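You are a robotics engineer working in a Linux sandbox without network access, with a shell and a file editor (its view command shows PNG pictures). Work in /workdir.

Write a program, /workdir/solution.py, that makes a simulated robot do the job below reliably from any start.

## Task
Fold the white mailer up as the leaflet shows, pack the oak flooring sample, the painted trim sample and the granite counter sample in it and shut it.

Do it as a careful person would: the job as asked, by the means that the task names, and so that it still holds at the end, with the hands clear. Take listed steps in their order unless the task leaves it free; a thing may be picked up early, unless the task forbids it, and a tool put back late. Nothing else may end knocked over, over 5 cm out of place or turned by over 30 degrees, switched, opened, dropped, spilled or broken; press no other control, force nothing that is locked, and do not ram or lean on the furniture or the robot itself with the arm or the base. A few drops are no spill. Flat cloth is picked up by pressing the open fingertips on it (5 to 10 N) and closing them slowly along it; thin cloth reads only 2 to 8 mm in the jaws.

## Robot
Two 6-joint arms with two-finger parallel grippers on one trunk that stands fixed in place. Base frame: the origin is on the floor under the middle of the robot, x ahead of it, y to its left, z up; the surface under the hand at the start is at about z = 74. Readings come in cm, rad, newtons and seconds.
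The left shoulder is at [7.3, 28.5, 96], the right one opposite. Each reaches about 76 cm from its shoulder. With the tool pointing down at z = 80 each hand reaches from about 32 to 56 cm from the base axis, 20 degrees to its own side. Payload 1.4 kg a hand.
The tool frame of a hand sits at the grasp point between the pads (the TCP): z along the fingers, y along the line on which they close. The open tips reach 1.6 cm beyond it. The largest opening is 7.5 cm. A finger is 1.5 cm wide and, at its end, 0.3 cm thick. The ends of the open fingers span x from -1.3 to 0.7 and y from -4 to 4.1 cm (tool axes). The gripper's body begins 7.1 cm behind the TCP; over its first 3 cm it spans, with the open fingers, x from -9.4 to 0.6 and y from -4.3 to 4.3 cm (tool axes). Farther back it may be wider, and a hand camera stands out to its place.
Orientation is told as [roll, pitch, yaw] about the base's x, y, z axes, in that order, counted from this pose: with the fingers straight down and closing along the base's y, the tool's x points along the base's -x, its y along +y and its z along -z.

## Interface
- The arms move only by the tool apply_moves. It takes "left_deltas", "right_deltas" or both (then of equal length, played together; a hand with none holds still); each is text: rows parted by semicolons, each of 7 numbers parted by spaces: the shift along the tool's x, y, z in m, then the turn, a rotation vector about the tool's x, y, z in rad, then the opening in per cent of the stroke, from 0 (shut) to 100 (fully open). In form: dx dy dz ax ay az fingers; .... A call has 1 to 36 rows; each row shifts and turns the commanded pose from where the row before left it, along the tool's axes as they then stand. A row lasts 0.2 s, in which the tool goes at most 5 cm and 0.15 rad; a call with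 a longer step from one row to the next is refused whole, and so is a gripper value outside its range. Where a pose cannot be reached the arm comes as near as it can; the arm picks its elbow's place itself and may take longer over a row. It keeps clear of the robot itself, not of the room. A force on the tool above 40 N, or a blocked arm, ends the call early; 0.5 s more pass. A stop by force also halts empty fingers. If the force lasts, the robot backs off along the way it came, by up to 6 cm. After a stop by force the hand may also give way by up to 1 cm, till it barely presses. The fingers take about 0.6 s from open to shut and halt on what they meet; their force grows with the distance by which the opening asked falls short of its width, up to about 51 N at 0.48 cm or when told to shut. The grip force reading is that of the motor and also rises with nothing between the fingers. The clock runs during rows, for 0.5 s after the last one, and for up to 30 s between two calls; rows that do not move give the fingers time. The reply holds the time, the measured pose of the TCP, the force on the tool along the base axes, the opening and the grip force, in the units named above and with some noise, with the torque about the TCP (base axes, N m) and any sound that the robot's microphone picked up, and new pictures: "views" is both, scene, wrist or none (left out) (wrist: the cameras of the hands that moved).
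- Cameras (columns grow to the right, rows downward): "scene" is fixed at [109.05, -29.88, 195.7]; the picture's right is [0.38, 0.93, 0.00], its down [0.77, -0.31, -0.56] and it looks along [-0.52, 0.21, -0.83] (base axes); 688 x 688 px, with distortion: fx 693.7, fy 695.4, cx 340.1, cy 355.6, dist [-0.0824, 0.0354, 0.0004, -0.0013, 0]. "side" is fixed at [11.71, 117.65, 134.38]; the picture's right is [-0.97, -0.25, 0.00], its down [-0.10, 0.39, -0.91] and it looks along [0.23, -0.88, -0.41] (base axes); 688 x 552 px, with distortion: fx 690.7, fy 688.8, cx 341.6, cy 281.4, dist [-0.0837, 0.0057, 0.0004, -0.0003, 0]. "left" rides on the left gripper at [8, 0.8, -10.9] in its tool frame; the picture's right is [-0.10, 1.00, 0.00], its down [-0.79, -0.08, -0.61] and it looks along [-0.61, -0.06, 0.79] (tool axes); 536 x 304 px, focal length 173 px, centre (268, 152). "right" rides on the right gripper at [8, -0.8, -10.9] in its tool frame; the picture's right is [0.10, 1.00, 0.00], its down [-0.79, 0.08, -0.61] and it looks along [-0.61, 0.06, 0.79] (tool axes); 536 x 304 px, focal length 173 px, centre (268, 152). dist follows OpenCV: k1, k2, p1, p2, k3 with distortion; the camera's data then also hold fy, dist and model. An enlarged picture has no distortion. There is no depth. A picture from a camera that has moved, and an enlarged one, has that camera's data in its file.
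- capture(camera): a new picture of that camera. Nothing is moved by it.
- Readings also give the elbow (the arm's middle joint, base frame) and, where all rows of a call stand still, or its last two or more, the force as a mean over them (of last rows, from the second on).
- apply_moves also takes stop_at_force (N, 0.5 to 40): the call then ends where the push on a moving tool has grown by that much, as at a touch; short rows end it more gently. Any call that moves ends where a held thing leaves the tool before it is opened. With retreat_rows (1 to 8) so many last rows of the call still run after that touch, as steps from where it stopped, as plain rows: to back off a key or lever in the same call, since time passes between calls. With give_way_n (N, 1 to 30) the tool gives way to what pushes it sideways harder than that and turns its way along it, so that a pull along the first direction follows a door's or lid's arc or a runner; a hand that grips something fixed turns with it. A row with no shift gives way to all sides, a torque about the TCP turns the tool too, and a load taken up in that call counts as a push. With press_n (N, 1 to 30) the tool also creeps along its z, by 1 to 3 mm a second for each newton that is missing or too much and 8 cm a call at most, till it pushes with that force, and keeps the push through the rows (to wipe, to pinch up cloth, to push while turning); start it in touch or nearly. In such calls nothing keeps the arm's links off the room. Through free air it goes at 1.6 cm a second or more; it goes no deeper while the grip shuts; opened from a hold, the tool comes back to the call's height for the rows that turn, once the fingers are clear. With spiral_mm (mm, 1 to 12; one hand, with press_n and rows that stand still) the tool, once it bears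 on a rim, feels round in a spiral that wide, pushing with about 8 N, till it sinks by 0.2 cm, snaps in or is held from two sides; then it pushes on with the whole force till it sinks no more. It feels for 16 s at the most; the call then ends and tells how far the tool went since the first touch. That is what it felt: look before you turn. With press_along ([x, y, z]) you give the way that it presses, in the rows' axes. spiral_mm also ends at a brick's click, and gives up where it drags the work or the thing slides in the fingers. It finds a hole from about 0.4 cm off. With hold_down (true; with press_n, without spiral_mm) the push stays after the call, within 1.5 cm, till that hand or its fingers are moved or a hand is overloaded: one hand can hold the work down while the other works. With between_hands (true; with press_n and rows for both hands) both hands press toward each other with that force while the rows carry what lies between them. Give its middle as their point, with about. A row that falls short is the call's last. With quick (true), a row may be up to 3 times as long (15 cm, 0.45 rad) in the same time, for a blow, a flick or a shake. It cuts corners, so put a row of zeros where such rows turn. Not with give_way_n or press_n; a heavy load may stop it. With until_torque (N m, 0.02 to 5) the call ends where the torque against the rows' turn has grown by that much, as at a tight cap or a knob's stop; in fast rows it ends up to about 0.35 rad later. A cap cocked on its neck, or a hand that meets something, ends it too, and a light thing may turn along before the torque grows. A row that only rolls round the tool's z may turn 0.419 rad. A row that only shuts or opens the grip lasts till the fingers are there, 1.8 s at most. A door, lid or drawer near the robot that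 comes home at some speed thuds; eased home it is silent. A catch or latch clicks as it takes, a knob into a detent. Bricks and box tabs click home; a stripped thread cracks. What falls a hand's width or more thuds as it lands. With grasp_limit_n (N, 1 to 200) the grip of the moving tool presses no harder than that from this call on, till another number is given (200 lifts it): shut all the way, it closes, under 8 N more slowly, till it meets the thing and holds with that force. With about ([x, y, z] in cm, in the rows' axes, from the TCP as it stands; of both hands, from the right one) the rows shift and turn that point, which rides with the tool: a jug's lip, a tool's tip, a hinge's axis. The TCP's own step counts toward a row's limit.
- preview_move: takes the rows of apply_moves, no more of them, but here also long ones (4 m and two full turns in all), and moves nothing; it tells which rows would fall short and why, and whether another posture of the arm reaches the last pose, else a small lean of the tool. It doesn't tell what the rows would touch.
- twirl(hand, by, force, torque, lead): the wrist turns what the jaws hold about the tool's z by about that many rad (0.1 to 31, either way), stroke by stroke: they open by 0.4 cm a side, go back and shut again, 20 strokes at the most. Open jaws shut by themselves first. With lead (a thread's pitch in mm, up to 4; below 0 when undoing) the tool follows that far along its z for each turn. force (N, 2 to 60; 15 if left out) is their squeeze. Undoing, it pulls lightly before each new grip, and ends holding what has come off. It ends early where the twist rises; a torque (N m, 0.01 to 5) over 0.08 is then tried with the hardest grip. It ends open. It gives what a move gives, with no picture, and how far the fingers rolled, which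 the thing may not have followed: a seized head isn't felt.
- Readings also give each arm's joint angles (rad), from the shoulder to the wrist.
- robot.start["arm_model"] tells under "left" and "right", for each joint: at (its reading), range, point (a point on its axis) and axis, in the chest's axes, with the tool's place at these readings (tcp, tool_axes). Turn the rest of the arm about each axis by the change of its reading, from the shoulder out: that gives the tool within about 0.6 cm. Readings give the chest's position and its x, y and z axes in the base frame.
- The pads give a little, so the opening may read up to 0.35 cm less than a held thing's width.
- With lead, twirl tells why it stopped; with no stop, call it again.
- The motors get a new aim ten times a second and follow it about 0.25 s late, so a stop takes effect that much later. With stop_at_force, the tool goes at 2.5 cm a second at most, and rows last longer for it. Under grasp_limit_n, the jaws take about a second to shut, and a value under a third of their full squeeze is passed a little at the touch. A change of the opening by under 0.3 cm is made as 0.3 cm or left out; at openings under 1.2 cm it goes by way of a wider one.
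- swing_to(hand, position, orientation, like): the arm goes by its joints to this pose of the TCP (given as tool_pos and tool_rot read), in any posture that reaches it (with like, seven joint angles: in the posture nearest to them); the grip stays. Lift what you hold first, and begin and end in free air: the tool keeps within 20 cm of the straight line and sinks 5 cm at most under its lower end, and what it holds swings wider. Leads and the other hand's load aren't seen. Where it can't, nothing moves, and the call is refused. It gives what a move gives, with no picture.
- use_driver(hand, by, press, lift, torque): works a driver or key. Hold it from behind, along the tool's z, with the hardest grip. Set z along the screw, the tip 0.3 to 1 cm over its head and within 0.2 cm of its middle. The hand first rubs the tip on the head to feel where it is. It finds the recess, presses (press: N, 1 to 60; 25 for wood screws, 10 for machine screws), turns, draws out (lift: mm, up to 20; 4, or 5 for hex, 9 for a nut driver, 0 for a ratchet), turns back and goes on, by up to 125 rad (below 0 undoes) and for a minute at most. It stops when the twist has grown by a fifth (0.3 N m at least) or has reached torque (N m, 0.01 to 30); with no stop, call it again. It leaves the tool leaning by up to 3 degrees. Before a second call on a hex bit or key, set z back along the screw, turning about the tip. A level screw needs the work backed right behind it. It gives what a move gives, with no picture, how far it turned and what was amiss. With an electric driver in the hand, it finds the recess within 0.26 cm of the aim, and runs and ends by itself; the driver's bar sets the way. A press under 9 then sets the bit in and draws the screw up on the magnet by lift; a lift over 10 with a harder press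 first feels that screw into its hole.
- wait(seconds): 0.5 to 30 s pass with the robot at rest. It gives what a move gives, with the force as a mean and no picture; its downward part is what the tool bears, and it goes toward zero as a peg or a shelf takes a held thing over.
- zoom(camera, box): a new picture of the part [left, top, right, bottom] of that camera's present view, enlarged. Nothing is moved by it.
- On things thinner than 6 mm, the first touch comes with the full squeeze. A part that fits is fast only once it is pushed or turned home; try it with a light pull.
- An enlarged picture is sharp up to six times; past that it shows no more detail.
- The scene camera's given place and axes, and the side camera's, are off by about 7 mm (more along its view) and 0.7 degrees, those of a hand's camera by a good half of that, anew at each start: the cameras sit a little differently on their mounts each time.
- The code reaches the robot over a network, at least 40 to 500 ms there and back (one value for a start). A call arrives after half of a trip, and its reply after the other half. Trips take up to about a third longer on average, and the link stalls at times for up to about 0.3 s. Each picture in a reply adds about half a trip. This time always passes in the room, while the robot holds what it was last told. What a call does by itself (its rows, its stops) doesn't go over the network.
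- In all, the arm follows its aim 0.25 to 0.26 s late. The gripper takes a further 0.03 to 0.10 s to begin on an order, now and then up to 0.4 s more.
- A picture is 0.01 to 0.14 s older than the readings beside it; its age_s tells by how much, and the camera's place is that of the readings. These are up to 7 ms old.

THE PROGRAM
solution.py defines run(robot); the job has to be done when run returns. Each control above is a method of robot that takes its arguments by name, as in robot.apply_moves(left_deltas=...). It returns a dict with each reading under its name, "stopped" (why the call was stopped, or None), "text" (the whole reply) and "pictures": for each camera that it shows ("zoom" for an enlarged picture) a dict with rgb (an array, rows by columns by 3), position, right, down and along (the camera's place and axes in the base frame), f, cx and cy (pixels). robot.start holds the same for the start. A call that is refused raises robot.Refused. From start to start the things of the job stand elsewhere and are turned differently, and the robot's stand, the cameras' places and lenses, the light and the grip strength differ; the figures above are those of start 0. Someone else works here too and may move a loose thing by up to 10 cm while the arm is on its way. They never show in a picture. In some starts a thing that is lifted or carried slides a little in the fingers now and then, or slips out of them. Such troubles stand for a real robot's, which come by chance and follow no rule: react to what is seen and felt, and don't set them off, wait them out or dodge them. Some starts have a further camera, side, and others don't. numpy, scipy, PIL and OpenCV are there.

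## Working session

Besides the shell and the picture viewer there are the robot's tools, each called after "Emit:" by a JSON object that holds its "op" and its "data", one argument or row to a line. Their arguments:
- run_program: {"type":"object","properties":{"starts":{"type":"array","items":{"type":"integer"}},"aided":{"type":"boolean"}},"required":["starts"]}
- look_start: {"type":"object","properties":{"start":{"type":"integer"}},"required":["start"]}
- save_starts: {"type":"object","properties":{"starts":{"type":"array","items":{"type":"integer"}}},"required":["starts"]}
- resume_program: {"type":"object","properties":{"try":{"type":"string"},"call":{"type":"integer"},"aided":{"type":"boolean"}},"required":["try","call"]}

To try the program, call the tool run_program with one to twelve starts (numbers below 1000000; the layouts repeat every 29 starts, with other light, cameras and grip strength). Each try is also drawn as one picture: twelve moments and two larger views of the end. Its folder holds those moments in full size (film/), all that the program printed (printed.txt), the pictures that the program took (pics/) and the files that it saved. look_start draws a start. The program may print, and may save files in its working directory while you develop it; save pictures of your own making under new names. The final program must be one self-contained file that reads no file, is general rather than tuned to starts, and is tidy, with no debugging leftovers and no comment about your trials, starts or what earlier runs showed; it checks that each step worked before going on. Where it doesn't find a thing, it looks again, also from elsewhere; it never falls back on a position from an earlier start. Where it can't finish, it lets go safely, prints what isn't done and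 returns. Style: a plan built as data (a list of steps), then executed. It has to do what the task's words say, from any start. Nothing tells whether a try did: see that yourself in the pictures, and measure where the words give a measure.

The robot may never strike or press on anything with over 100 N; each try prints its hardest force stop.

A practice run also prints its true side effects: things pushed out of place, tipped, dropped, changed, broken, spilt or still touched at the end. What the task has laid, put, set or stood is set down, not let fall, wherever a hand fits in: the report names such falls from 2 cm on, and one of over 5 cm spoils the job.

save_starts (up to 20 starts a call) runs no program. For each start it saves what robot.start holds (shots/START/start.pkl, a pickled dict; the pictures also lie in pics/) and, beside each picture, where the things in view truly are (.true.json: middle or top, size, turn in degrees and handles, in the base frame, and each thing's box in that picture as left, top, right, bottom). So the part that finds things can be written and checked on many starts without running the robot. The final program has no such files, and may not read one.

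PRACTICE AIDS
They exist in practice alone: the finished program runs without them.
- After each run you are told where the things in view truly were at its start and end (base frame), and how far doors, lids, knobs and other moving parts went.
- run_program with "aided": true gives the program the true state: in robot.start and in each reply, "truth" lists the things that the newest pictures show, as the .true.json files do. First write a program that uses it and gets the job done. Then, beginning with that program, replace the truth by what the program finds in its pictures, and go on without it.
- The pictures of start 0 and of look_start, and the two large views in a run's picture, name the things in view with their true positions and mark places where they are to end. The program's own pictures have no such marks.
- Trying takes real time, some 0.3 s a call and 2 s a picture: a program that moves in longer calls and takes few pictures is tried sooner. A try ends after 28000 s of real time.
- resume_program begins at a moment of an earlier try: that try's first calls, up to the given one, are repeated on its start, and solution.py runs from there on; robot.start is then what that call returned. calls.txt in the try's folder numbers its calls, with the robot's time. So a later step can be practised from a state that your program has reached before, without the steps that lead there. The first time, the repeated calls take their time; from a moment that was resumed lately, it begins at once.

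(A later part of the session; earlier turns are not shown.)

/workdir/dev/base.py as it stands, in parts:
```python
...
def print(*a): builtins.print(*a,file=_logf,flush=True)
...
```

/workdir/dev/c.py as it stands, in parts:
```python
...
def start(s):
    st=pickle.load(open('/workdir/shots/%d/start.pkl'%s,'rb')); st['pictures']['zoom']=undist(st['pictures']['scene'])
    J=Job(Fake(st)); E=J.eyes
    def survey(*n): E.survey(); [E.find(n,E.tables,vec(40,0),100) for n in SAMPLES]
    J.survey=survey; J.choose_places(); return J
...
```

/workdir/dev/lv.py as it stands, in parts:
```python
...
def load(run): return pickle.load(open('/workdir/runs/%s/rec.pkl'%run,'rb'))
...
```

```bash
cd /workdir/dev; cat exp/head.py build.sh; cat pk.py; ls; ls ../runs | tail -20; nproc
```

```text
# ================================================================ development only
import pickle, traceback, time, os
np.set_printoptions(suppress=True, precision=1, linewidth=250)
def log(*a):
    open('log.txt', 'a').write(' '.join(str(x) for x in a) + '\n')
def short(n): return ''.join(w[0] for w in n.split()) if ' ' in n else n
class Tap:
    """Records every call."""
    def __init__(s, robot): s.r = robot; s.start = robot.start; s.Refused = robot.Refused; s.n = 0; s.rec = []; s.T = {}; s.looks = []; s.t = 0; s.pics = 0; s.keep('start', {}, robot.start)
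    def keep(s, name, kw, r):
        s.rec.append((name, kw, {k: v for k, v in r.items() if k != 'pictures'})); s.t = r.get('t', s.t)
        for t in r.get('truth') or []: s.T[t['name'].replace('white mailer ', '').replace('lid wing', 'wing').replace('tuck flap', 'tuck')] = (s.n, t)
    def dump(s): pickle.dump((s.rec, s.looks), open('rec.pkl', 'wb'))
    def __getattr__(s, name):
        f = getattr(s.r, name)
        def call(**kw):
            r = f(**kw); s.n += 1; s.keep(name, kw, r)
            extra = [l for l in r['text'].split('\n') if not l.startswith(('t:', 'left_', 'right_', 'chest', 'truth', 'stops so far')) and 'pics/' not in l and 'joints allow' not in l and l.strip()]
            if extra and name not in ('zoom', 'capture'): log('     call', s.n, '|'.join(extra)[:200])
            return r
        return call
import sys
def caller():
    f = sys._getframe(2); names = []
    while f:
        if isinstance(f.f_locals.get('self'), Hands) and f.f_code.co_name not in ('look', '<genexpr>'): names.append(f.f_code.co_name)
        f = f.f_back
    return '<'.join(names[:2])
_accept, _update, _find, _perform, _run, _back = Eyes.accept, Eyes.update, Eyes.find, perform, run, Job.back_off
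shown = {}
def accept(self, fit): self.last = fit; return _accept(self, fit)
def update(self, *a):
    R = self.rig.robot; prior = self.state.copy(), self.covariance.copy(); t0 = time.process_time(); ok = _update(self, *a); f = self.last; out = []
    for c in CREASES:
        v = f.state[ENTRY[c]]; n, t = R.T.get(c, (-9, {})); t = t.get('now') if n > R.n - 4 else None
        if abs(v - shown.get(c, 0)) > 6 or t is not None and abs(v - t) > 7 and abs(t - shown.get(c + 't', 0)) > 5: shown[c] = v; shown[c + 't'] = t or 0; out.append('%s=%.0f%s' % (short(c), v, '' if t is None else '(%.0f)' % t))
    b = R.T.get('white mailer', (0, None))[1]; d = f.state[PLACE] - vec(*b['centre'][:2], wrapped(b['yaw'] + 90)) if b else 0
    log('  L%d c%d t%.0f %s' % (len(R.looks), R.n, R.t, caller()), 'q%.2f%s' % (f.share, '' if ok else ' LOST'), f.state[PLACE], 'd', d, *out, *(['tilt %.0f' % b['tilt']] if b and (b.get('tilt') or 0) > 3 else []), *(['cpu %.1f' % (time.process_time() - t0)] if time.process_time() - t0 > 2.5 else []))
    R.looks.append(dict(call=R.n, tag=caller(), prior=prior, state=f.state.copy(), args=a, arms={s: (m.joints.copy(), m.gap) for s, m in self.rig.arms.items()}, views=[(cv2.imencode('.jpg', v.rgb, [1, 97, cv2.IMWRITE_JPEG_SAMPLING_FACTOR, cv2.IMWRITE_JPEG_SAMPLING_FACTOR_444])[1], v.f, v.centre, v.position, v.axes, v.part, v.errors) for v in self.views]))
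    return ok
def find(self, name, *a):
    ok = _find(self, name, *a); t = self.rig.robot.T.get(name, (0, None))[1]; p = self.samples.get(name, np.zeros(3))
    log('     find', name[:5], p if ok else 'NONE', *(['d', vec(*(p[:2] - t['centre'][:2]), wrapped(p[2] - t['yaw'], 180))] if t else [])); return ok
def snapshot(job):
    E = job.eyes
    return dict(arms={s: {**m.__dict__, 'key': tuple(m.key)} for s, m in job.arms.items()}, eyes={k: v for k, v in E.__dict__.items() if k not in ('rig', 'views', 'tables', 'last', 'scene')},
                scene={**E.scene, 'rgb': E.scene['rgb'].shape}, job={k: v for k, v in job.__dict__.items() if k not in ('rig', 'arms', 'eyes', 'way_back')}, shown=dict(shown))
states = {}
def perform(job, step, troubles):
    R = job.rig.robot
    def action(job, *a):
        log('==', step.what, *(['attempt', job.attempt] if job.attempt else []), 'call', R.n, 't%.0f' % R.t)
        if step in PLAN: states[R.n] = pickle.dumps({**snapshot(job), 'step': step.what}); pickle.dump(states, open('states.pkl', 'wb'))
        try: step.action(job, *a)
        except troubles as e:
            tb = traceback.extract_tb(e.__traceback__)
            log('  TROUBLE', e, '@', '>'.join(f.name for f in tb[1:] if f.name != 'require'), 'call', R.n, *['| %s tip %s gap %.2f F %s' % (NAME[s][0], job.tip(s), m.gap, m.force) for s, m in job.arms.items()]); raise
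        finally: R.dump()
        if step.action is Job.choose_places: log('     work', job.work, 'bench', job.bench)
    if STOP and step.what.startswith(STOP): raise KeyboardInterrupt
    return _perform(job, step._replace(action=action, tries=min(step.tries, TRIES)), troubles)
Eyes.accept, Eyes.update, Eyes.find = accept, update, find
STATE, STOP, TRIES = None, None, 9
def run(robot):
    R = Tap(robot)
    try:
        if STATE is None: return _run(R)
        S = pickle.loads(STATE); job = Job.__new__(Job); job.rig = Rig(R); job.arms = job.rig.arms; job.eyes = E = Eyes.__new__(Eyes); job.way_back = []
        job.__dict__.update(S['job']); E.__dict__.update(S['eyes'], rig=job.rig, views=[], tables=[], scene={**S['scene'], 'rgb': np.zeros(S['scene']['rgb'], np.uint8)}); shown.update(S['shown'])
        for s, a in S['arms'].items(): job.arms[s].__dict__.update({**a, 'key': Key(*a['key'])})
        for step in PLAN[[p.what for p in PLAN].index(S['step']):]:
            if perform(job, step, (Trouble, robot.Refused)): return log('GAVE UP')
    except KeyboardInterrupt: log('STOP')
    except Exception: log(traceback.format_exc())
    finally: R.dump(); log('END t%.0f calls %d' % (R.t, R.n))
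#!/bin/bash
# usage: build.sh final | build.sh ['python lines appended to the dev build']
cd /workdir/dev
if [ "$1" = final ]; then cat src/*.py > ../solution.py; else (cat src/*.py exp/head.py; [ -n "$RES" ] && python3 resume.py ${RES/:/ }; echo "$1") > ../solution.py; fi
python3 -m py_compile ../solution.py && wc -l ../solution.py
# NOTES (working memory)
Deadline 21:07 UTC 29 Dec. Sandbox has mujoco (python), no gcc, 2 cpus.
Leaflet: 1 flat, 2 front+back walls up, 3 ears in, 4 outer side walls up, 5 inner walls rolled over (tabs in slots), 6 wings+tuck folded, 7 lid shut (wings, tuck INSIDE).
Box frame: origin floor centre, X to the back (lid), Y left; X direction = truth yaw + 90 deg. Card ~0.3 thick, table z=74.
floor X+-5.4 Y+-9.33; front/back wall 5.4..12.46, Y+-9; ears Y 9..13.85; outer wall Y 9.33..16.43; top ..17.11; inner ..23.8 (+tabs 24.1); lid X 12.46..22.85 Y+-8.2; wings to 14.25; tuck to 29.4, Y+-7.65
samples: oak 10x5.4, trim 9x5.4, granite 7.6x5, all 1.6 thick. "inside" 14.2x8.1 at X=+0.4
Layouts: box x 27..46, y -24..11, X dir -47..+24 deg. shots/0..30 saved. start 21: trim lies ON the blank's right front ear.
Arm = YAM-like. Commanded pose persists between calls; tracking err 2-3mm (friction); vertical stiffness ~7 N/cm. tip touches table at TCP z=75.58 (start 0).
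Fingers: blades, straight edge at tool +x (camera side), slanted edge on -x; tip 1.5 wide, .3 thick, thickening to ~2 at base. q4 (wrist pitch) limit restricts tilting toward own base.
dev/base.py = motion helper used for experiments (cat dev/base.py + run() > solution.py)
REAL SIM IS SLOW: ~8 s real per sim s + ~4.5 min overhead per run. log to log.txt not print (reply echoes prints). dev/last.sh shows log+montage (pics/m.png)
Friction-lift of flat flap edge w/ fingertip works up to ~20deg w/ 4-8N preload (lateral arm stiffness ~2.7N/cm, deadband .5cm), then slips; crease elastic at <=8deg, k~0.8 Ncm/deg per 10.5cm. Holding with 12N slid at ~9N push.
Starts in one run_program call run IN PARALLEL (>=4). Reply costs ~1.5k tokens per start. dev/lg.sh RUN shows log; dev/mont.py RUN 'pattern' cols width -> pics/m.png
Friction lift WORKS with open jaws, INNER pad face of outer finger, tool tilt 10deg toward flap, N=7.5N radial + 2.5N tangential, hold hand ~22N (ear to 83deg, inner wall to 68). Outer face of closed fingers slipped at 22deg.
Crease set: 83->40, 68->33, 22->8.5, 6->0.4; peak moment at ~15deg then softens. When a row is 'out of reach' the commanded pose resets (must resync).
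Run 009: ear set: 70->33,118->59,154->78,172->92 (1s), 172 held +5s ->103 (CREEP). inner wall 154/top 26 -> 82/10 (inner yields first, top little). Over-bend by pushing with closed tip along arc r=3.6..5 works.
Single-point hold: blank PIVOTS if push line misses the hold point (start 24).
data: runs/009_start3/prev.pkl (previews), runs/009_start10/pics.pkl (hand cam pics), runs/009_*/log.pkl (cmd vs readings)
from vlib import *
exec(open('src/40_hands.py').read())
def arm(s): a=Arm.__new__(Arm); a.side,a.base=s,vec(6,30*s,96); return a
a=arm(1)
def test(box,lean,bank,tipx,h,w=5.4,ty=0):
    turn=about(Y,-bank)@tool(-90,lean); tip=vec(tipx,ty,h); pos=vec(*box,74)+tip-turn@FINGERTIP
    q,m=a.solve(pos,turn); p,R,pts,ax=a.chain(q); u=-ax[4]; v=unit(cross(u,Z)); t=cross(u,v)
    M=np.array([pts[4]+d*u+3*(cos(k)*v+sin(k)*t) for d in np.arange(0,7.1,.5) for k in range(0,360,10)])-vec(*box,74)
    M=M[M[:,2]<24.6]; motor=5.25-M[:,0].max() if len(M) else 9
    # fingers' outer faces against front and back walls
    F=np.array([(x,s*(w/2+np.interp(z,(-7.8,-5.65,-5.6,-4.5,1.6),(4.3-w/2,4.3-w/2,2.1,2.1,.3))),z) for s in(1,-1) for z in np.arange(-7.8,1.61,.1) for x in(.6,np.interp(z,(-4.5,1.6),(-9.4,-.6)))])@turn.T+pos-vec(*box,74)
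    lo=F[F[:,2]<7.3]
    return motor,(lo[:,0].min()+5.25) if len(lo) else 9,5.25-F[:,0].max(),m
np.set_printoptions(precision=1)
for lean in(25,32,40):
  for bank,tipx in((0,0),(8,.5),(12,.5),(12,1),(16,1),(16,1.5),(20,1.5)):
    print(lean,bank,tipx,*[vec(*test((38,0),lean,bank,tipx,h)[:3]) for h in(9.6,7,4.1,2.5,.9)])
A.txt
B.txt
C.txt
a.py
b.py
base.py
blank.py
build.sh
c.py
calib.py
calls.py
cl.py
coll.py
coll2.py
coll3.py
coll4.py
coll5.py
coll6.py
d1.py
e.py
edges.py
exp
fithand.py
fitk.py
hp.py
hs.py
kin.py
l14.py
lay.py
lg.sh
lv.py
mont.py
oh.py
pk.py
pre.py
r1.py
rectall.py
rectbase.py
resume.py
rho.py
sag.py
sag2.py
sim.py
src
st
static.py
t.py
top.py
v.py
vlib.py
w.py
024_start25
025_start25
026_start25
027_start25
028_start25
029_start25
030_start25
031_start25
032_start25
033_start25
034_start25
035_start25
036_start25
037_start25
038_start0
038_start10
038_start11
038_start14
038_start25
038_start3
2
```

```bash
cd /workdir/dev; cat pre.py; wc -l sim.py; cat lv.py cl.py sag.py resume.py e.py; cat ../runs/038_start25/log.txt | cut -c1-200 | head -150
```

```text
"""pre-flight: runs the built solution.py on the stand-in with a layout. usage: [N=lines] [FILM=s] pre.py START"""
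import sys,os,pickle,time; sys.path.insert(0,'/workdir/dev'); import sim, numpy as np, lay
s=int(sys.argv[1]); d='/tmp/pre%d'%s; os.makedirs(d,exist_ok=True); os.chdir(d); os.system('rm -f %s/*'%d)
p,S=lay.layout(s); r=sim.Robot(box=p,samples={n:q for n,(q,_) in S.items()},edge=lay.EDGE[s],crease=1.3,pics=True,err=1.,seed=s)
r.every=float(os.environ.get('FILM',0)); t=time.time()
g={'__name__':'sol'}; exec(open('/workdir/solution.py').read(),g); g['run'](r)
os.system('cut -c1-190 log.txt | tail -%s'%os.environ.get('N','12')); print(r.near,'%.0fs'%(time.time()-t)); print({k:round(v) for k,v in r.hits.items() if v>1 and not any(w in k[0] for w in('pad','blade'))})
if r.film: r.sheet(cols=6,size=320,film=r.film[::1+len(r.film)//37])
252 sim.py
"""lv.py RUN L# [L#...] : draws recorded looks"""
from vlib import *
def load(run): return pickle.load(open('/workdir/runs/%s/rec.pkl'%run,'rb'))
class Stub:
    def __init__(s,**k): s.__dict__.update(k)
def eyes_of(L):
    E=Eyes.__new__(Eyes); E.state,E.covariance=L['prior'][0].copy(),L['prior'][1].copy(); arms={}
    for s,(q,g) in L['arms'].items(): a=Arm.__new__(Arm); a.side,a.base,a.joints,a.gap=s,vec(6,30*s,96),q,g; arms[s]=a
    E.rig=Stub(arms=arms); E.views=[View(dict(rgb=cv2.imdecode(j,1),f=f,cx=c[0],cy=c[1]),p,ax,part,err) for j,f,c,p,ax,part,err in L['views']]; E.hide_arms(); return E
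def truth_at(rec,n):
    A={}; P=None
    for _,_,r in rec[:n+1]:
        for t in r.get('truth') or []:
            m=t['name']
            if m=='white mailer': P=vec(*t['centre'][:2],wrapped(t['yaw']+90))
            elif 'now' in t and m.startswith('white mailer'): A[m[13:].replace('lid wing','wing').replace('tuck flap','tuck')]=t['now']
    return P,vec(*[A.get(c,0) for c in CREASES])
if __name__=='__main__':
    ims=[]; run=None
    for a in sys.argv[1:]:
        if '_' in a: run=a; rec,looks=load(run); continue
        L=looks[int(a)]; ims+=draw(eyes_of(L).views,L['state'],run[4:]+' L'+a)
    sheet(ims)
"""cl.py RUN from to [keys]: per call readings and truth"""
from lv import *
rec,looks=load(sys.argv[1]); keys=sys.argv[4:]
np.set_printoptions(precision=1)
for n in range(int(sys.argv[2]),int(sys.argv[3])+1):
    name,kw,r=rec[n]
    if 't' not in r: continue
    T={t['name'].replace('white mailer ',''):t for t in r.get('truth') or []}
    o=[]
    for k in keys:
        for m,t in T.items():
            if m.startswith(k): o.append('%s=%s'%(k,t['now'] if 'now' in t else '%s y%s%s'%(t['centre'],t['yaw'],' tilt%s'%t['tilt'] if t.get('tilt') else ''))); break
    print(n,'t%.0f'%r['t'],*['%s[%d] %s g%.2f F%s'%(h[0],kw[h+'_deltas'].count(';')+1,np.array(r[h+'_tool_pos']),r[h+'_gripper_width'],np.array(r[h+'_force'])) for h in('left','right') if h+'_deltas' in kw],*o)
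from lv import *
def commands(run):
    """(call, side, commanded q, read q, previous commanded q row, reply) for each move"""
    rec,looks=load(run); out=[]; arms={s:Arm(s,rec[0][2]) for s in SIDES}; told={s:arms[s].told for s in SIDES}; seen={L['call'] for L in looks}
    for n,(name,kw,r) in enumerate(rec):
        if name!='apply_moves': continue
        for s,a in arms.items():
            a.read(r); k=NAME[s]+'_deltas'
            if r['stopped'] and k not in kw: told[s]=a.reading
            if k not in kw: continue
            Q=[a.solve(*told[s])[0]]
            for row in kw[k].split(';'):
                v=np.array(row.split(),float); told[s]=(told[s][0]+told[s][1]@v[:3]*100,told[s][1]@rotation(v[3:6])); Q.append(a.solve(*told[s])[0])
            if r['stopped']: told[s]=a.reading; continue
            out.append((n,s,np.array(Q),a.joints.copy(),r,a,next((L['tag'] for L in looks if L['call']==n+3),'')))
    return out
if __name__=='__main__':
    np.set_printoptions(precision=1)
    for n,s,Q,q,r,a,tag in commands(sys.argv[1]):
        if s==int(sys.argv[2]) and tag.startswith(('reach','survey','find_s','pack')) and abs(a.force[2])<7 or int(sys.argv[3])<=n<=int(sys.argv[4]) and s==int(sys.argv[2]):
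            print(n,tag[:12].ljust(12),np.round(Q[-1],2).tolist(),'err',np.degrees(q-Q[-1]),'last',np.degrees(Q[-1]-Q[-2]),'dp',a.reading[0]-a.chain(Q[-1])[0])
"""resume.py RUN CALL: prints the line that holds the program's own state at that call"""
import sys,pickle,base64,zlib
S=pickle.load(open('/workdir/runs/%s/states.pkl'%sys.argv[1],'rb'))
print('import base64, zlib; STATE = zlib.decompress(base64.b64decode(%r))'%base64.b64encode(zlib.compress(S[int(sys.argv[2])])))
"""end state of runs: e.py RUNPREFIX"""
import sys,glob,pickle,re
for d in sorted(glob.glob('/workdir/runs/%s*'%sys.argv[1])):
    try: rec,looks=pickle.load(open(d+'/rec.pkl','rb'))
    except Exception as e: print(d,e); continue
    T={}
    for n,(name,kw,r) in enumerate(rec):
        for t in r.get('truth') or []: T[t['name'].replace('white mailer ','')]=(n,t)
    print(d[14:],len(rec),{k:(n,t.get('now')) for k,(n,t) in T.items() if k in('lid','tuck flap','back wall','front wall','left lid wing','right lid wing')})
    print('    ',[l[:150] for l in open(d+'/log.txt').read().split('\n')[-3:-2]])
== find the mailer and the samples call 0 t0
  L0 c4 t3 survey<choose_places q0.91 [40.   3.8 -8.5] d [ 0.6 -0.1  0.5]
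  L1 c8 t6 survey<choose_places q0.88 [39.7  3.7 -8.6] d [ 0.3 -0.2  0.4]
     find oak f [ 41.5  39.2 142.5] d [ 0.3 -0.1 -0.5]
     find paint [ 52.8 -32.    7.5] d [ 0.1  0.2 -0.5]
     find grani [ 56.  -18.3 100.8] d [ 0.3 -0.1 -4.2]
     work [36.5  0.   0. ] bench [38.  0.  0.]
== make room for the folding call 8 t6
  L2 c12 t11 find_sample<approach q0.94 [39.8  3.7 -8.7] d [ 0.4 -0.2  0.3]
     find grani [ 56.  -18.5 102.5] d [ 0.3 -0.3 -2.5]
  L3 c19 t22 find_sample<shift q0.93 [39.8  3.7 -8.8] d [ 0.4 -0.2  0.2]
     find grani [ 39.  -34.  117.5] d [-0.1 -0.2 -3.5]
== lay out the blank call 19 t22
  L4 c23 t29 reach<slide_blank q0.94 [39.7  3.8 -8.7] d [ 0.3 -0.1  0.3]
  L5 c27 t34 slide_blank<lay_out_blank q0.86 [37.5  0.5 -1.4] d [ 0.3 -0.1 -0.4]
  L6 c31 t36 reach<slide_blank q0.88 [37.6  0.5 -1.4] d [ 0.4 -0.1 -0.4]
  L7 c35 t40 slide_blank<lay_out_blank q0.86 [36.6 -0.  -0.1] d [ 0.3 -0.  -0.1]
== crease the left back ear call 35 t40
  L8 c39 t44 reach<arrive q0.90 [36.6 -0.  -0.1] d [ 0.3 -0.  -0.1]
  L9 c45 t56 fold_back_ear q0.92 [36.7 -0.1 -0.5] d [ 0.4 -0.1 -0.5] lbe=45(44)
  L10 c49 t58 reach<arrive q0.91 [36.7 -0.1 -0.5] d [ 0.4 -0.1 -0.5]
  L11 c53 t65 fold_back_ear q0.90 [36.7 -0.1 -0.5] d [ 0.4 -0.1 -0.5] lbe=93(92)
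== crease the left inner wall call 53 t65
  L12 c57 t68 reach<arrive q0.88 [36.7 -0.1 -0.5] d [ 0.4 -0.1 -0.5]
  L13 c62 t78 lift_inner_wall q0.90 [36.7 -0.2 -0.2] d [ 0.4 -0.1 -0.2] lwt=16 liw=13(11)
== crease the right back ear call 62 t78
  L14 c66 t82 reach<arrive q0.91 [36.6 -0.2 -0.3] d [ 0.3 -0.1 -0.3]
  L15 c72 t93 fold_back_ear q0.93 [36.6 -0.2 -0.2] d [ 0.3 -0.1 -0.2] rbe=44(44)
  L16 c76 t96 reach<arrive q0.90 [36.6 -0.2 -0.1] d [ 0.3 -0.1 -0.1]
  L17 c80 t102 fold_back_ear q0.90 [36.6 -0.1 -0.2] d [ 0.3 -0.  -0.2] rbe=93(92)
== crease the right inner wall call 80 t102
  L18 c84 t105 reach<arrive q0.90 [36.5 -0.1 -0.1] d [ 0.2 -0.  -0.1]
  L19 c89 t115 lift_inner_wall q0.88 [36.5 -0.1 -0.2] d [ 0.2 -0.1 -0.2] rwt=16(15) riw=15(17)
== stand the front wall up call 89 t115
  L20 c93 t117 reach<arrive q0.89 [36.5 -0.1 -0.3] d [ 0.2 -0.  -0.3]
  L21 c100 t134 crease_front_wall<stand_front_wall q0.85 [37.   0.1 -0. ] d [ 0.2  0.  -0. ] fw=26 riw=31(28)
  L22 c104 t138 reach<arrive q0.90 [37.   0.2 -0. ] d [ 0.2  0.1 -0. ]
  L23 c115 t158 stand_front_wall q0.93 [37.   0.2 -0.2] d [ 0.1  0.1 -0.2] fw=94(94) lfe=-39(-38) rfe=-37(-38)
== fold the right front ear in call 115 t158
  L24 c120 t167 reach<fold_front_ear q0.93 [36.9  0.2 -0.1] d [ 0.   0.1 -0.1]
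  L25 c124 t174 fold_front_ear q0.89 [36.9  0.3  0.1] d [0.  0.2 0.1] rfe=93(91)
== fold the left front ear in call 124 t174
  L26 c128 t177 reach<hold_front_wall q0.91 [36.9  0.2  0.1] d [0.  0.1 0.1]
  L27 c134 t185 reach<fold_front_ear q0.90 [36.8  0.2 -0.3] d [ 0.   0.1 -0.3]
  L28 c138 t192 fold_front_ear q0.84 [36.9  0.1 -0.3] d [ 0.1  0.1 -0.3] lfe=88(87)
== raise the back wall call 138 t192
  L29 c142 t197 reach<take_back_ear q0.89 [36.9  0.1 -0.3] d [ 0.1  0.1 -0.3]
  L30 c147 t203 swing_back_wall<raise_back_wall q0.84 [36.9 -0.1 -0.3] d [ 0.1 -0.2 -0.3] bw=48(47)
  L31 c152 t210 reach<take_back_ear q0.83 [36.9 -0.1 -0.2] d [ 0.1 -0.2 -0.2]
  L32 c157 t215 carry<raise_back_wall q0.82 [37.5 -0.4 -0.3] d [ 0.1 -0.2 -0.3]
  L33 c163 t222 swing_back_wall<raise_back_wall q0.83 [37.5 -0.4 -0.9] d [ 0.1 -0.1  0.1] bw=91(90)
== roll the left side over and lock it call 163 t222
  L34 c167 t225 reach<raise_side q0.84 [37.5 -0.4 -0.9] d [ 0.1 -0.1  0.1]
  L35 c171 t233 raise_side<lock_side q0.79 [37.3 -0.5  0. ] d [ 0.1 -0.1  0. ] low=26(23) rwt=10(16)
  L36 c175 t238 raise_side<lock_side q0.72 [37.4 -0.5 -0.3] d [ 0.2 -0.1 -0.3] low=78(90) lwt=20(33) liw=22(20)
  L37 c179 t242 lock_side q0.84 [37.4 -0.8 -0.1] d [ 0.2 -0.3 -0.1] low=90(90) lwt=27(88) liw=100(29)
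     call 182 heard: click, click
  L38 c186 t253 lock_side q0.83 [37.3 -0.9 -0. ] d [ 0.1 -0.2 -0. ] lwt=87(91) liw=93(89) riw=37
== roll the right side over and lock it call 186 t253
  L39 c191 t260 reach<raise_side q0.82 [37.3 -1.  -0.1] d [ 0.1 -0.3 -0.1] rfe=87 riw=37(27)
  L40 c195 t268 raise_side<lock_side q0.84 [37.4 -1.1  0.1] d [ 0.1 -0.4  0.1] row=25(24)
  L41 c199 t272 raise_side<lock_side q0.72 [37.4 -1.1  0.3] d [ 0.1 -0.4  0.3] row=75(89) rwt=6(24)
  L42 c203 t277 lock_side q0.83 [37.3 -1.1  0.1] d [ 0.  -0.5 -0.9] row=92(89) rwt=28(47) riw=100(83)
     call 206 heard: click, click
  L43 c210 t288 lock_side q0.86 [37.4 -1.   0.2] d [ 0.1 -0.4 -0.8] rwt=87(90) riw=93(90)
== stand the box free call 210 t288
  L44 c214 t290 carry<place_box q0.88 [37.8 -0.3  0.4] d [ 0.1 -0.5 -0.6]
  L45 c219 t295 place_box q0.80 [38.1  0.1  0.9] d [ 0.2 -0.2 -0.1]
== pack the oak flooring sample call 219 t295
  L46 c224 t301 find_sample<approach q0.85 [38.   0.1  0.7] d [ 0.1 -0.2 -0.3]
     find oak f [ 41.6  39.2 141.7] d [ 0.4 -0.2 -1.3]
  L47 c229 t308 pack q0.88 [38.1  0.4  0.8] d [ 0.2  0.1 -0.2]
     call 231 the left forearm leant on something, up to 11 N
== pack the painted trim sample call 233 t318
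  L48 c238 t323 find_sample<approach q0.68 [37.6  0.2  2. ] d [ 0.1 -0.7 -0. ]
     find paint [ 52.6 -32.5   5. ] d [-0.1 -0.3 -3. ]
  L49 c243 t333 pack q0.73 [37.6  0.5  1.9] d [ 0.1 -0.4 -0.1]
     call 245 the right forearm leant on something, up to 8 N
== pack the granite counter sample call 247 t343
  L50 c252 t350 find_sample<approach q0.72 [37.4  0.1  1.8] d [ 0.1 -0.8 -0.2]
     find grani [ 39.2 -34.3 119.4] d [ 0.1 -0.5 -1.6]
  L51 c257 t361 pack q0.73 [37.4  0.3  1.7] d [ 0.1 -0.6 -0.3]
     call 259 the right forearm leant on something, up to 11 N
     call 260 the right forearm leant on something, up to 10 N
== fold the tuck call 261 t371
  L52 c265 t375 reach<hold_lid q0.69 [37.5  0.5  1.5] d [ 0.2 -0.4 -0.5]
  L53 c269 t379 hold_lid<fold_tuck q0.70 [37.6  0.5  1.9] d [ 0.2 -0.2 -0.1]
  L54 c275 t389 carry<fold_tuck q0.82 [37.6  0.4 -1.7] d [ 0.2 -0.3 -0.7] rw=171(172)
  L55 c279 t391 reach<fold_tuck q0.82 [37.6  0.4 -1.7] d [ 0.1 -0.3 -0.7]
  L56 c290 t409 fold_tuck q0.79 [38.1 -0.  -5. ] d [ 0.1 -0.2  0. ] tuck=86(85)
== fold the wings call 290 t409
  L57 c296 t420 fold_wings q0.72 [38.2 -0.4 -5.8] d [ 0.1 -0.2 -0.8] lw=106(99) rw=100(104)
== shut the lid call 296 t420
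  L58 c300 t425 reach<lower_lid q0.69 [38.3 -0.4 -5.7] d [ 0.2 -0.2 -0.7] low=96(90) lw=98(99) rwt=80(89)
  L59 c305 t430 lower_lid<shut_lid q0.75 [38.1 -0.4 -4.3] d [ 0.2 -0.3 -0.3] lid=27(27) tuck=110(114)
     call 306 stopped in row 5 (left hand): the held thing left the tool; the commanded pose is now the measured one
  L60 c310 t435 lower_lid<shut_lid q0.70 [38.3 -0.4 -4.7] d [ 0.2 -0.2 -0.7] lid=53(53) tuck=115(108)
  L61 c314 t437 lower_lid<shut_lid q0.65 [38.3 -0.4 -4.4] d [ 0.2 -0.2 -0.4] lid=74(74) tuck=123(110)
  L62 c320 t448 reach<shut_lid q0.76 [38.3 -0.3 -3.9] d [ 0.2 -0.1  0.1] lid=85 tuck=89
END t448 calls 320
```

```bash
cd /workdir/dev; grep -nE "LOST|TROUBLE|pack" ../runs/038_start10/log.txt | cut -c1-170; python3 - <<'E'
import pickle,numpy as np,glob
np.set_printoptions(precision=0,suppress=True)
for s in range(0,31):
    try: S=pickle.load(open('/workdir/shots/%d/start.pkl'%s,'rb'))
    except Exception as e: continue
    P=S['pictures']; print(s,np.array(P['scene']['position']),'side' in P and np.array(P['side']['position']),end=' | ')
E
```

```text
68:== pack the oak flooring sample call 218 t328
71:  L46 c229 t350 pack q0.80 [37.3 -0.5 -0.1] d [-0.4 -0.2 -1.1]
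73:== pack the painted trim sample call 233 t361
74:  L47 c238 t367 find_sample<approach q0.53 LOST [37.1 -0.8  1.4] d [-0.4 -0.8 -0.6]
76:  L48 c243 t378 pack q0.62 [37.1 -1.   1.7] d [-0.4 -1.  -0.3]
78:== pack the granite counter sample call 247 t390
81:  L50 c257 t406 pack q0.52 LOST [37.3 -1.6  3. ] d [ 0.  -1.5  1. ]
82:  TROUBLE the mailer is not to be seen @ pack>look call 257 | l tip [-3.3 25.5 12.9] gap 7.33 F [-0.1  0.3 -0.3] | r tip [-1.8 20.   2.8] gap 4.96 F [-1.8 -0.4 -1.4]
84:== pack the granite counter sample attempt 1 call 263 t418
87:  L53 c273 t436 pack q0.56 [37.2 -0.5  0.6] d [-0.1 -0.4 -1.4] row=98(90)
0 [109. -30. 196.] [ 12. 118. 134.] | 1 [ 93. -44. 152.] [ 23. 133. 121.] | 2 [ 84. -33. 168.] [ 15.  82. 125.] | 3 [ 20.  85. 144.] [ 76. -80. 129.] | 4 [ -1. 103. 153.] [ -31. -159.  141.] | 5 [ -9. 106. 154.] [-33. 208. 126.] | 6 [ 36.  72. 157.] [  2. 158. 149.] | 7 [ 22.  78. 146.] [-14. 119. 114.] | 8 [ 80. -38. 168.] [ 10.  93. 125.] | 9 [  2. 106. 168.] [-17. 207. 167.] | 10 [ 31.  78. 137.] [ 91.  71. 123.] | 11 [ 33. 108. 166.] [ -7.  76. 118.] | 12 [ 25.  51. 172.] [  7. 120. 125.] | 13 [-17. 104. 154.] [-14. 161. 131.] | 14 [ -1. 103. 177.] [ 30. 106. 109.] | 15 [ 30.  79. 149.] [ 75. -81. 129.] | 16 [ -0. 141. 182.] [ 39.  98. 109.] | 17 [ 25.  52. 172.] [ -7.  79. 111.] | 18 [ 23.  55. 164.] [ 22. 117. 129.] | 19 [ 67.  36. 167.] [ 86.  62. 115.] | 20 [ 29.  81. 154.] [ -1. -82. 110.] | 21 [ 14. 112. 154.] [ -2. -80. 106.] | 22 [ 34.  91. 138.] [ 10. -74. 105.] | 23 [ 35.  76. 150.] [ 20. -90. 123.] | 24 [ 10.  87. 141.] [-10. 172. 117.] | 25 [ 23.  84. 147.] [-23. 153. 153.] | 26 [ -3. 107. 163.] [-17. 211. 149.] | 27 [ 26.  87. 147.] [-35. 154. 149.] | 28 [-12.  95. 156.] [ 77. -95. 123.] | 29 [ 91. -19. 167.] [ 34.  90. 109.] | 30 [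 26.  79. 155.] [ 24. 135. 115.] | 
```

```bash
cd /workdir/dev; python3 lv.py 038_start10 47 50 53; cat vlib.py
```

```text
import sys,os,time,glob,pickle,json; sys.path.insert(0,'/workdir/dev')
def log(*a): print(*a)
exec(''.join(open('/workdir/dev/src/'+f).read() for f in('10_model.py','20_arm.py','25_view.py','30_eyes.py')))
np.set_printoptions(suppress=True,precision=2,linewidth=200)
def looks(run):
    """(index, last reply, pictures, true place, true angles) at each look"""
    rec=pickle.load(open('/workdir/runs/%s/rec.pkl'%run,'rb')); A={n:0. for n in CREASES}; out=[]; last=None; P={}
    st='/workdir/runs/%s/states.pkl'%run
    if not rec[0][3] and os.path.exists(st): S=pickle.load(open(st,'rb')); A.update(S[min(S)][2])
    Zs=sorted(glob.glob('/workdir/runs/%s/pics/*_zoom.json'%run)); nz=sum(n=='zoom' for n,*_ in rec); Zs=Zs[len(Zs)-nz:]
    for i,(n,kw,r,pics) in enumerate(rec):
        if 't' in r: last=r; P={}
        for t in r.get('truth') or []:
            m=t['name']
            if m=='white mailer': tilt=t.get('tilt') or 0; place=vec(*t['centre'][:2],wrapped(t['yaw']+90))
            elif 'now' in t and m.startswith('white mailer'): A[m[13:].replace('lid wing','wing').replace('tuck flap','tuck')]=t['now']
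        for c,p in pics.items(): P[c]={**p,'rgb':cv2.imdecode(p['rgb'],1)}
        if n=='zoom':
            f=Zs.pop(0); P['zoom']={k:np.array(v) if isinstance(v,list) else v for k,v in json.load(open(f)).items()}; P['zoom']['rgb']=cv2.imread(f[:-4]+'png')[...,::-1].copy()
            if 'left' in P and 'right' in P: out.append((i,last,P,place,dict(A)))
            P={}
    return rec[0],out
def draw(views,state,tag=''):
    ims=[]
    for v in views:
        im=v.rgb[...,::-1].copy(); im[v.clear<.5]=im[v.clear<.5]*.7+[60,0,0]; k=536/im.shape[1]; im=cv2.resize(im,None,fx=k,fy=k,interpolation=cv2.INTER_AREA)
        s=v.sight(state,np.ones(len(MARK_PANEL),bool)); e=v.edges(s,1).max(1)
        for p,w in zip(s.pixels,e): cv2.circle(im,tuple(np.int32(np.round(p*k*4))),4,(0,200,0) if w>.2 else (0,0,255),-1,16,2)
        o=max(0,(im.shape[0]-304)//2); im=im[o:o+304]; im=cv2.copyMakeBorder(im,0,304-im.shape[0],0,0,0); ims.append(im)
    cv2.putText(ims[0],tag,(3,16),0,.6,(0,255,255),2); return ims
def sheet(ims,cols=3,out='/workdir/pics/m.png'):
    while len(ims)%cols: ims.append(ims[0]*0)
    cv2.imwrite(out,np.vstack([np.hstack(ims[i:i+cols]) for i in range(0,len(ims),cols)]))

class Fake:
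    """replays recorded pictures"""
    def __init__(s,start): s.start=start; s.P=start['pictures']
    def capture(s,camera): return {'pictures':{camera:s.P[camera]}}
    def zoom(s,camera,box): return {'pictures':{'zoom':s.P['zoom']}}
```

View /workdir/dev/pics/m.png

```text
The path /workdir/dev/pics/m.png does not exist. Please provide a valid path.
```

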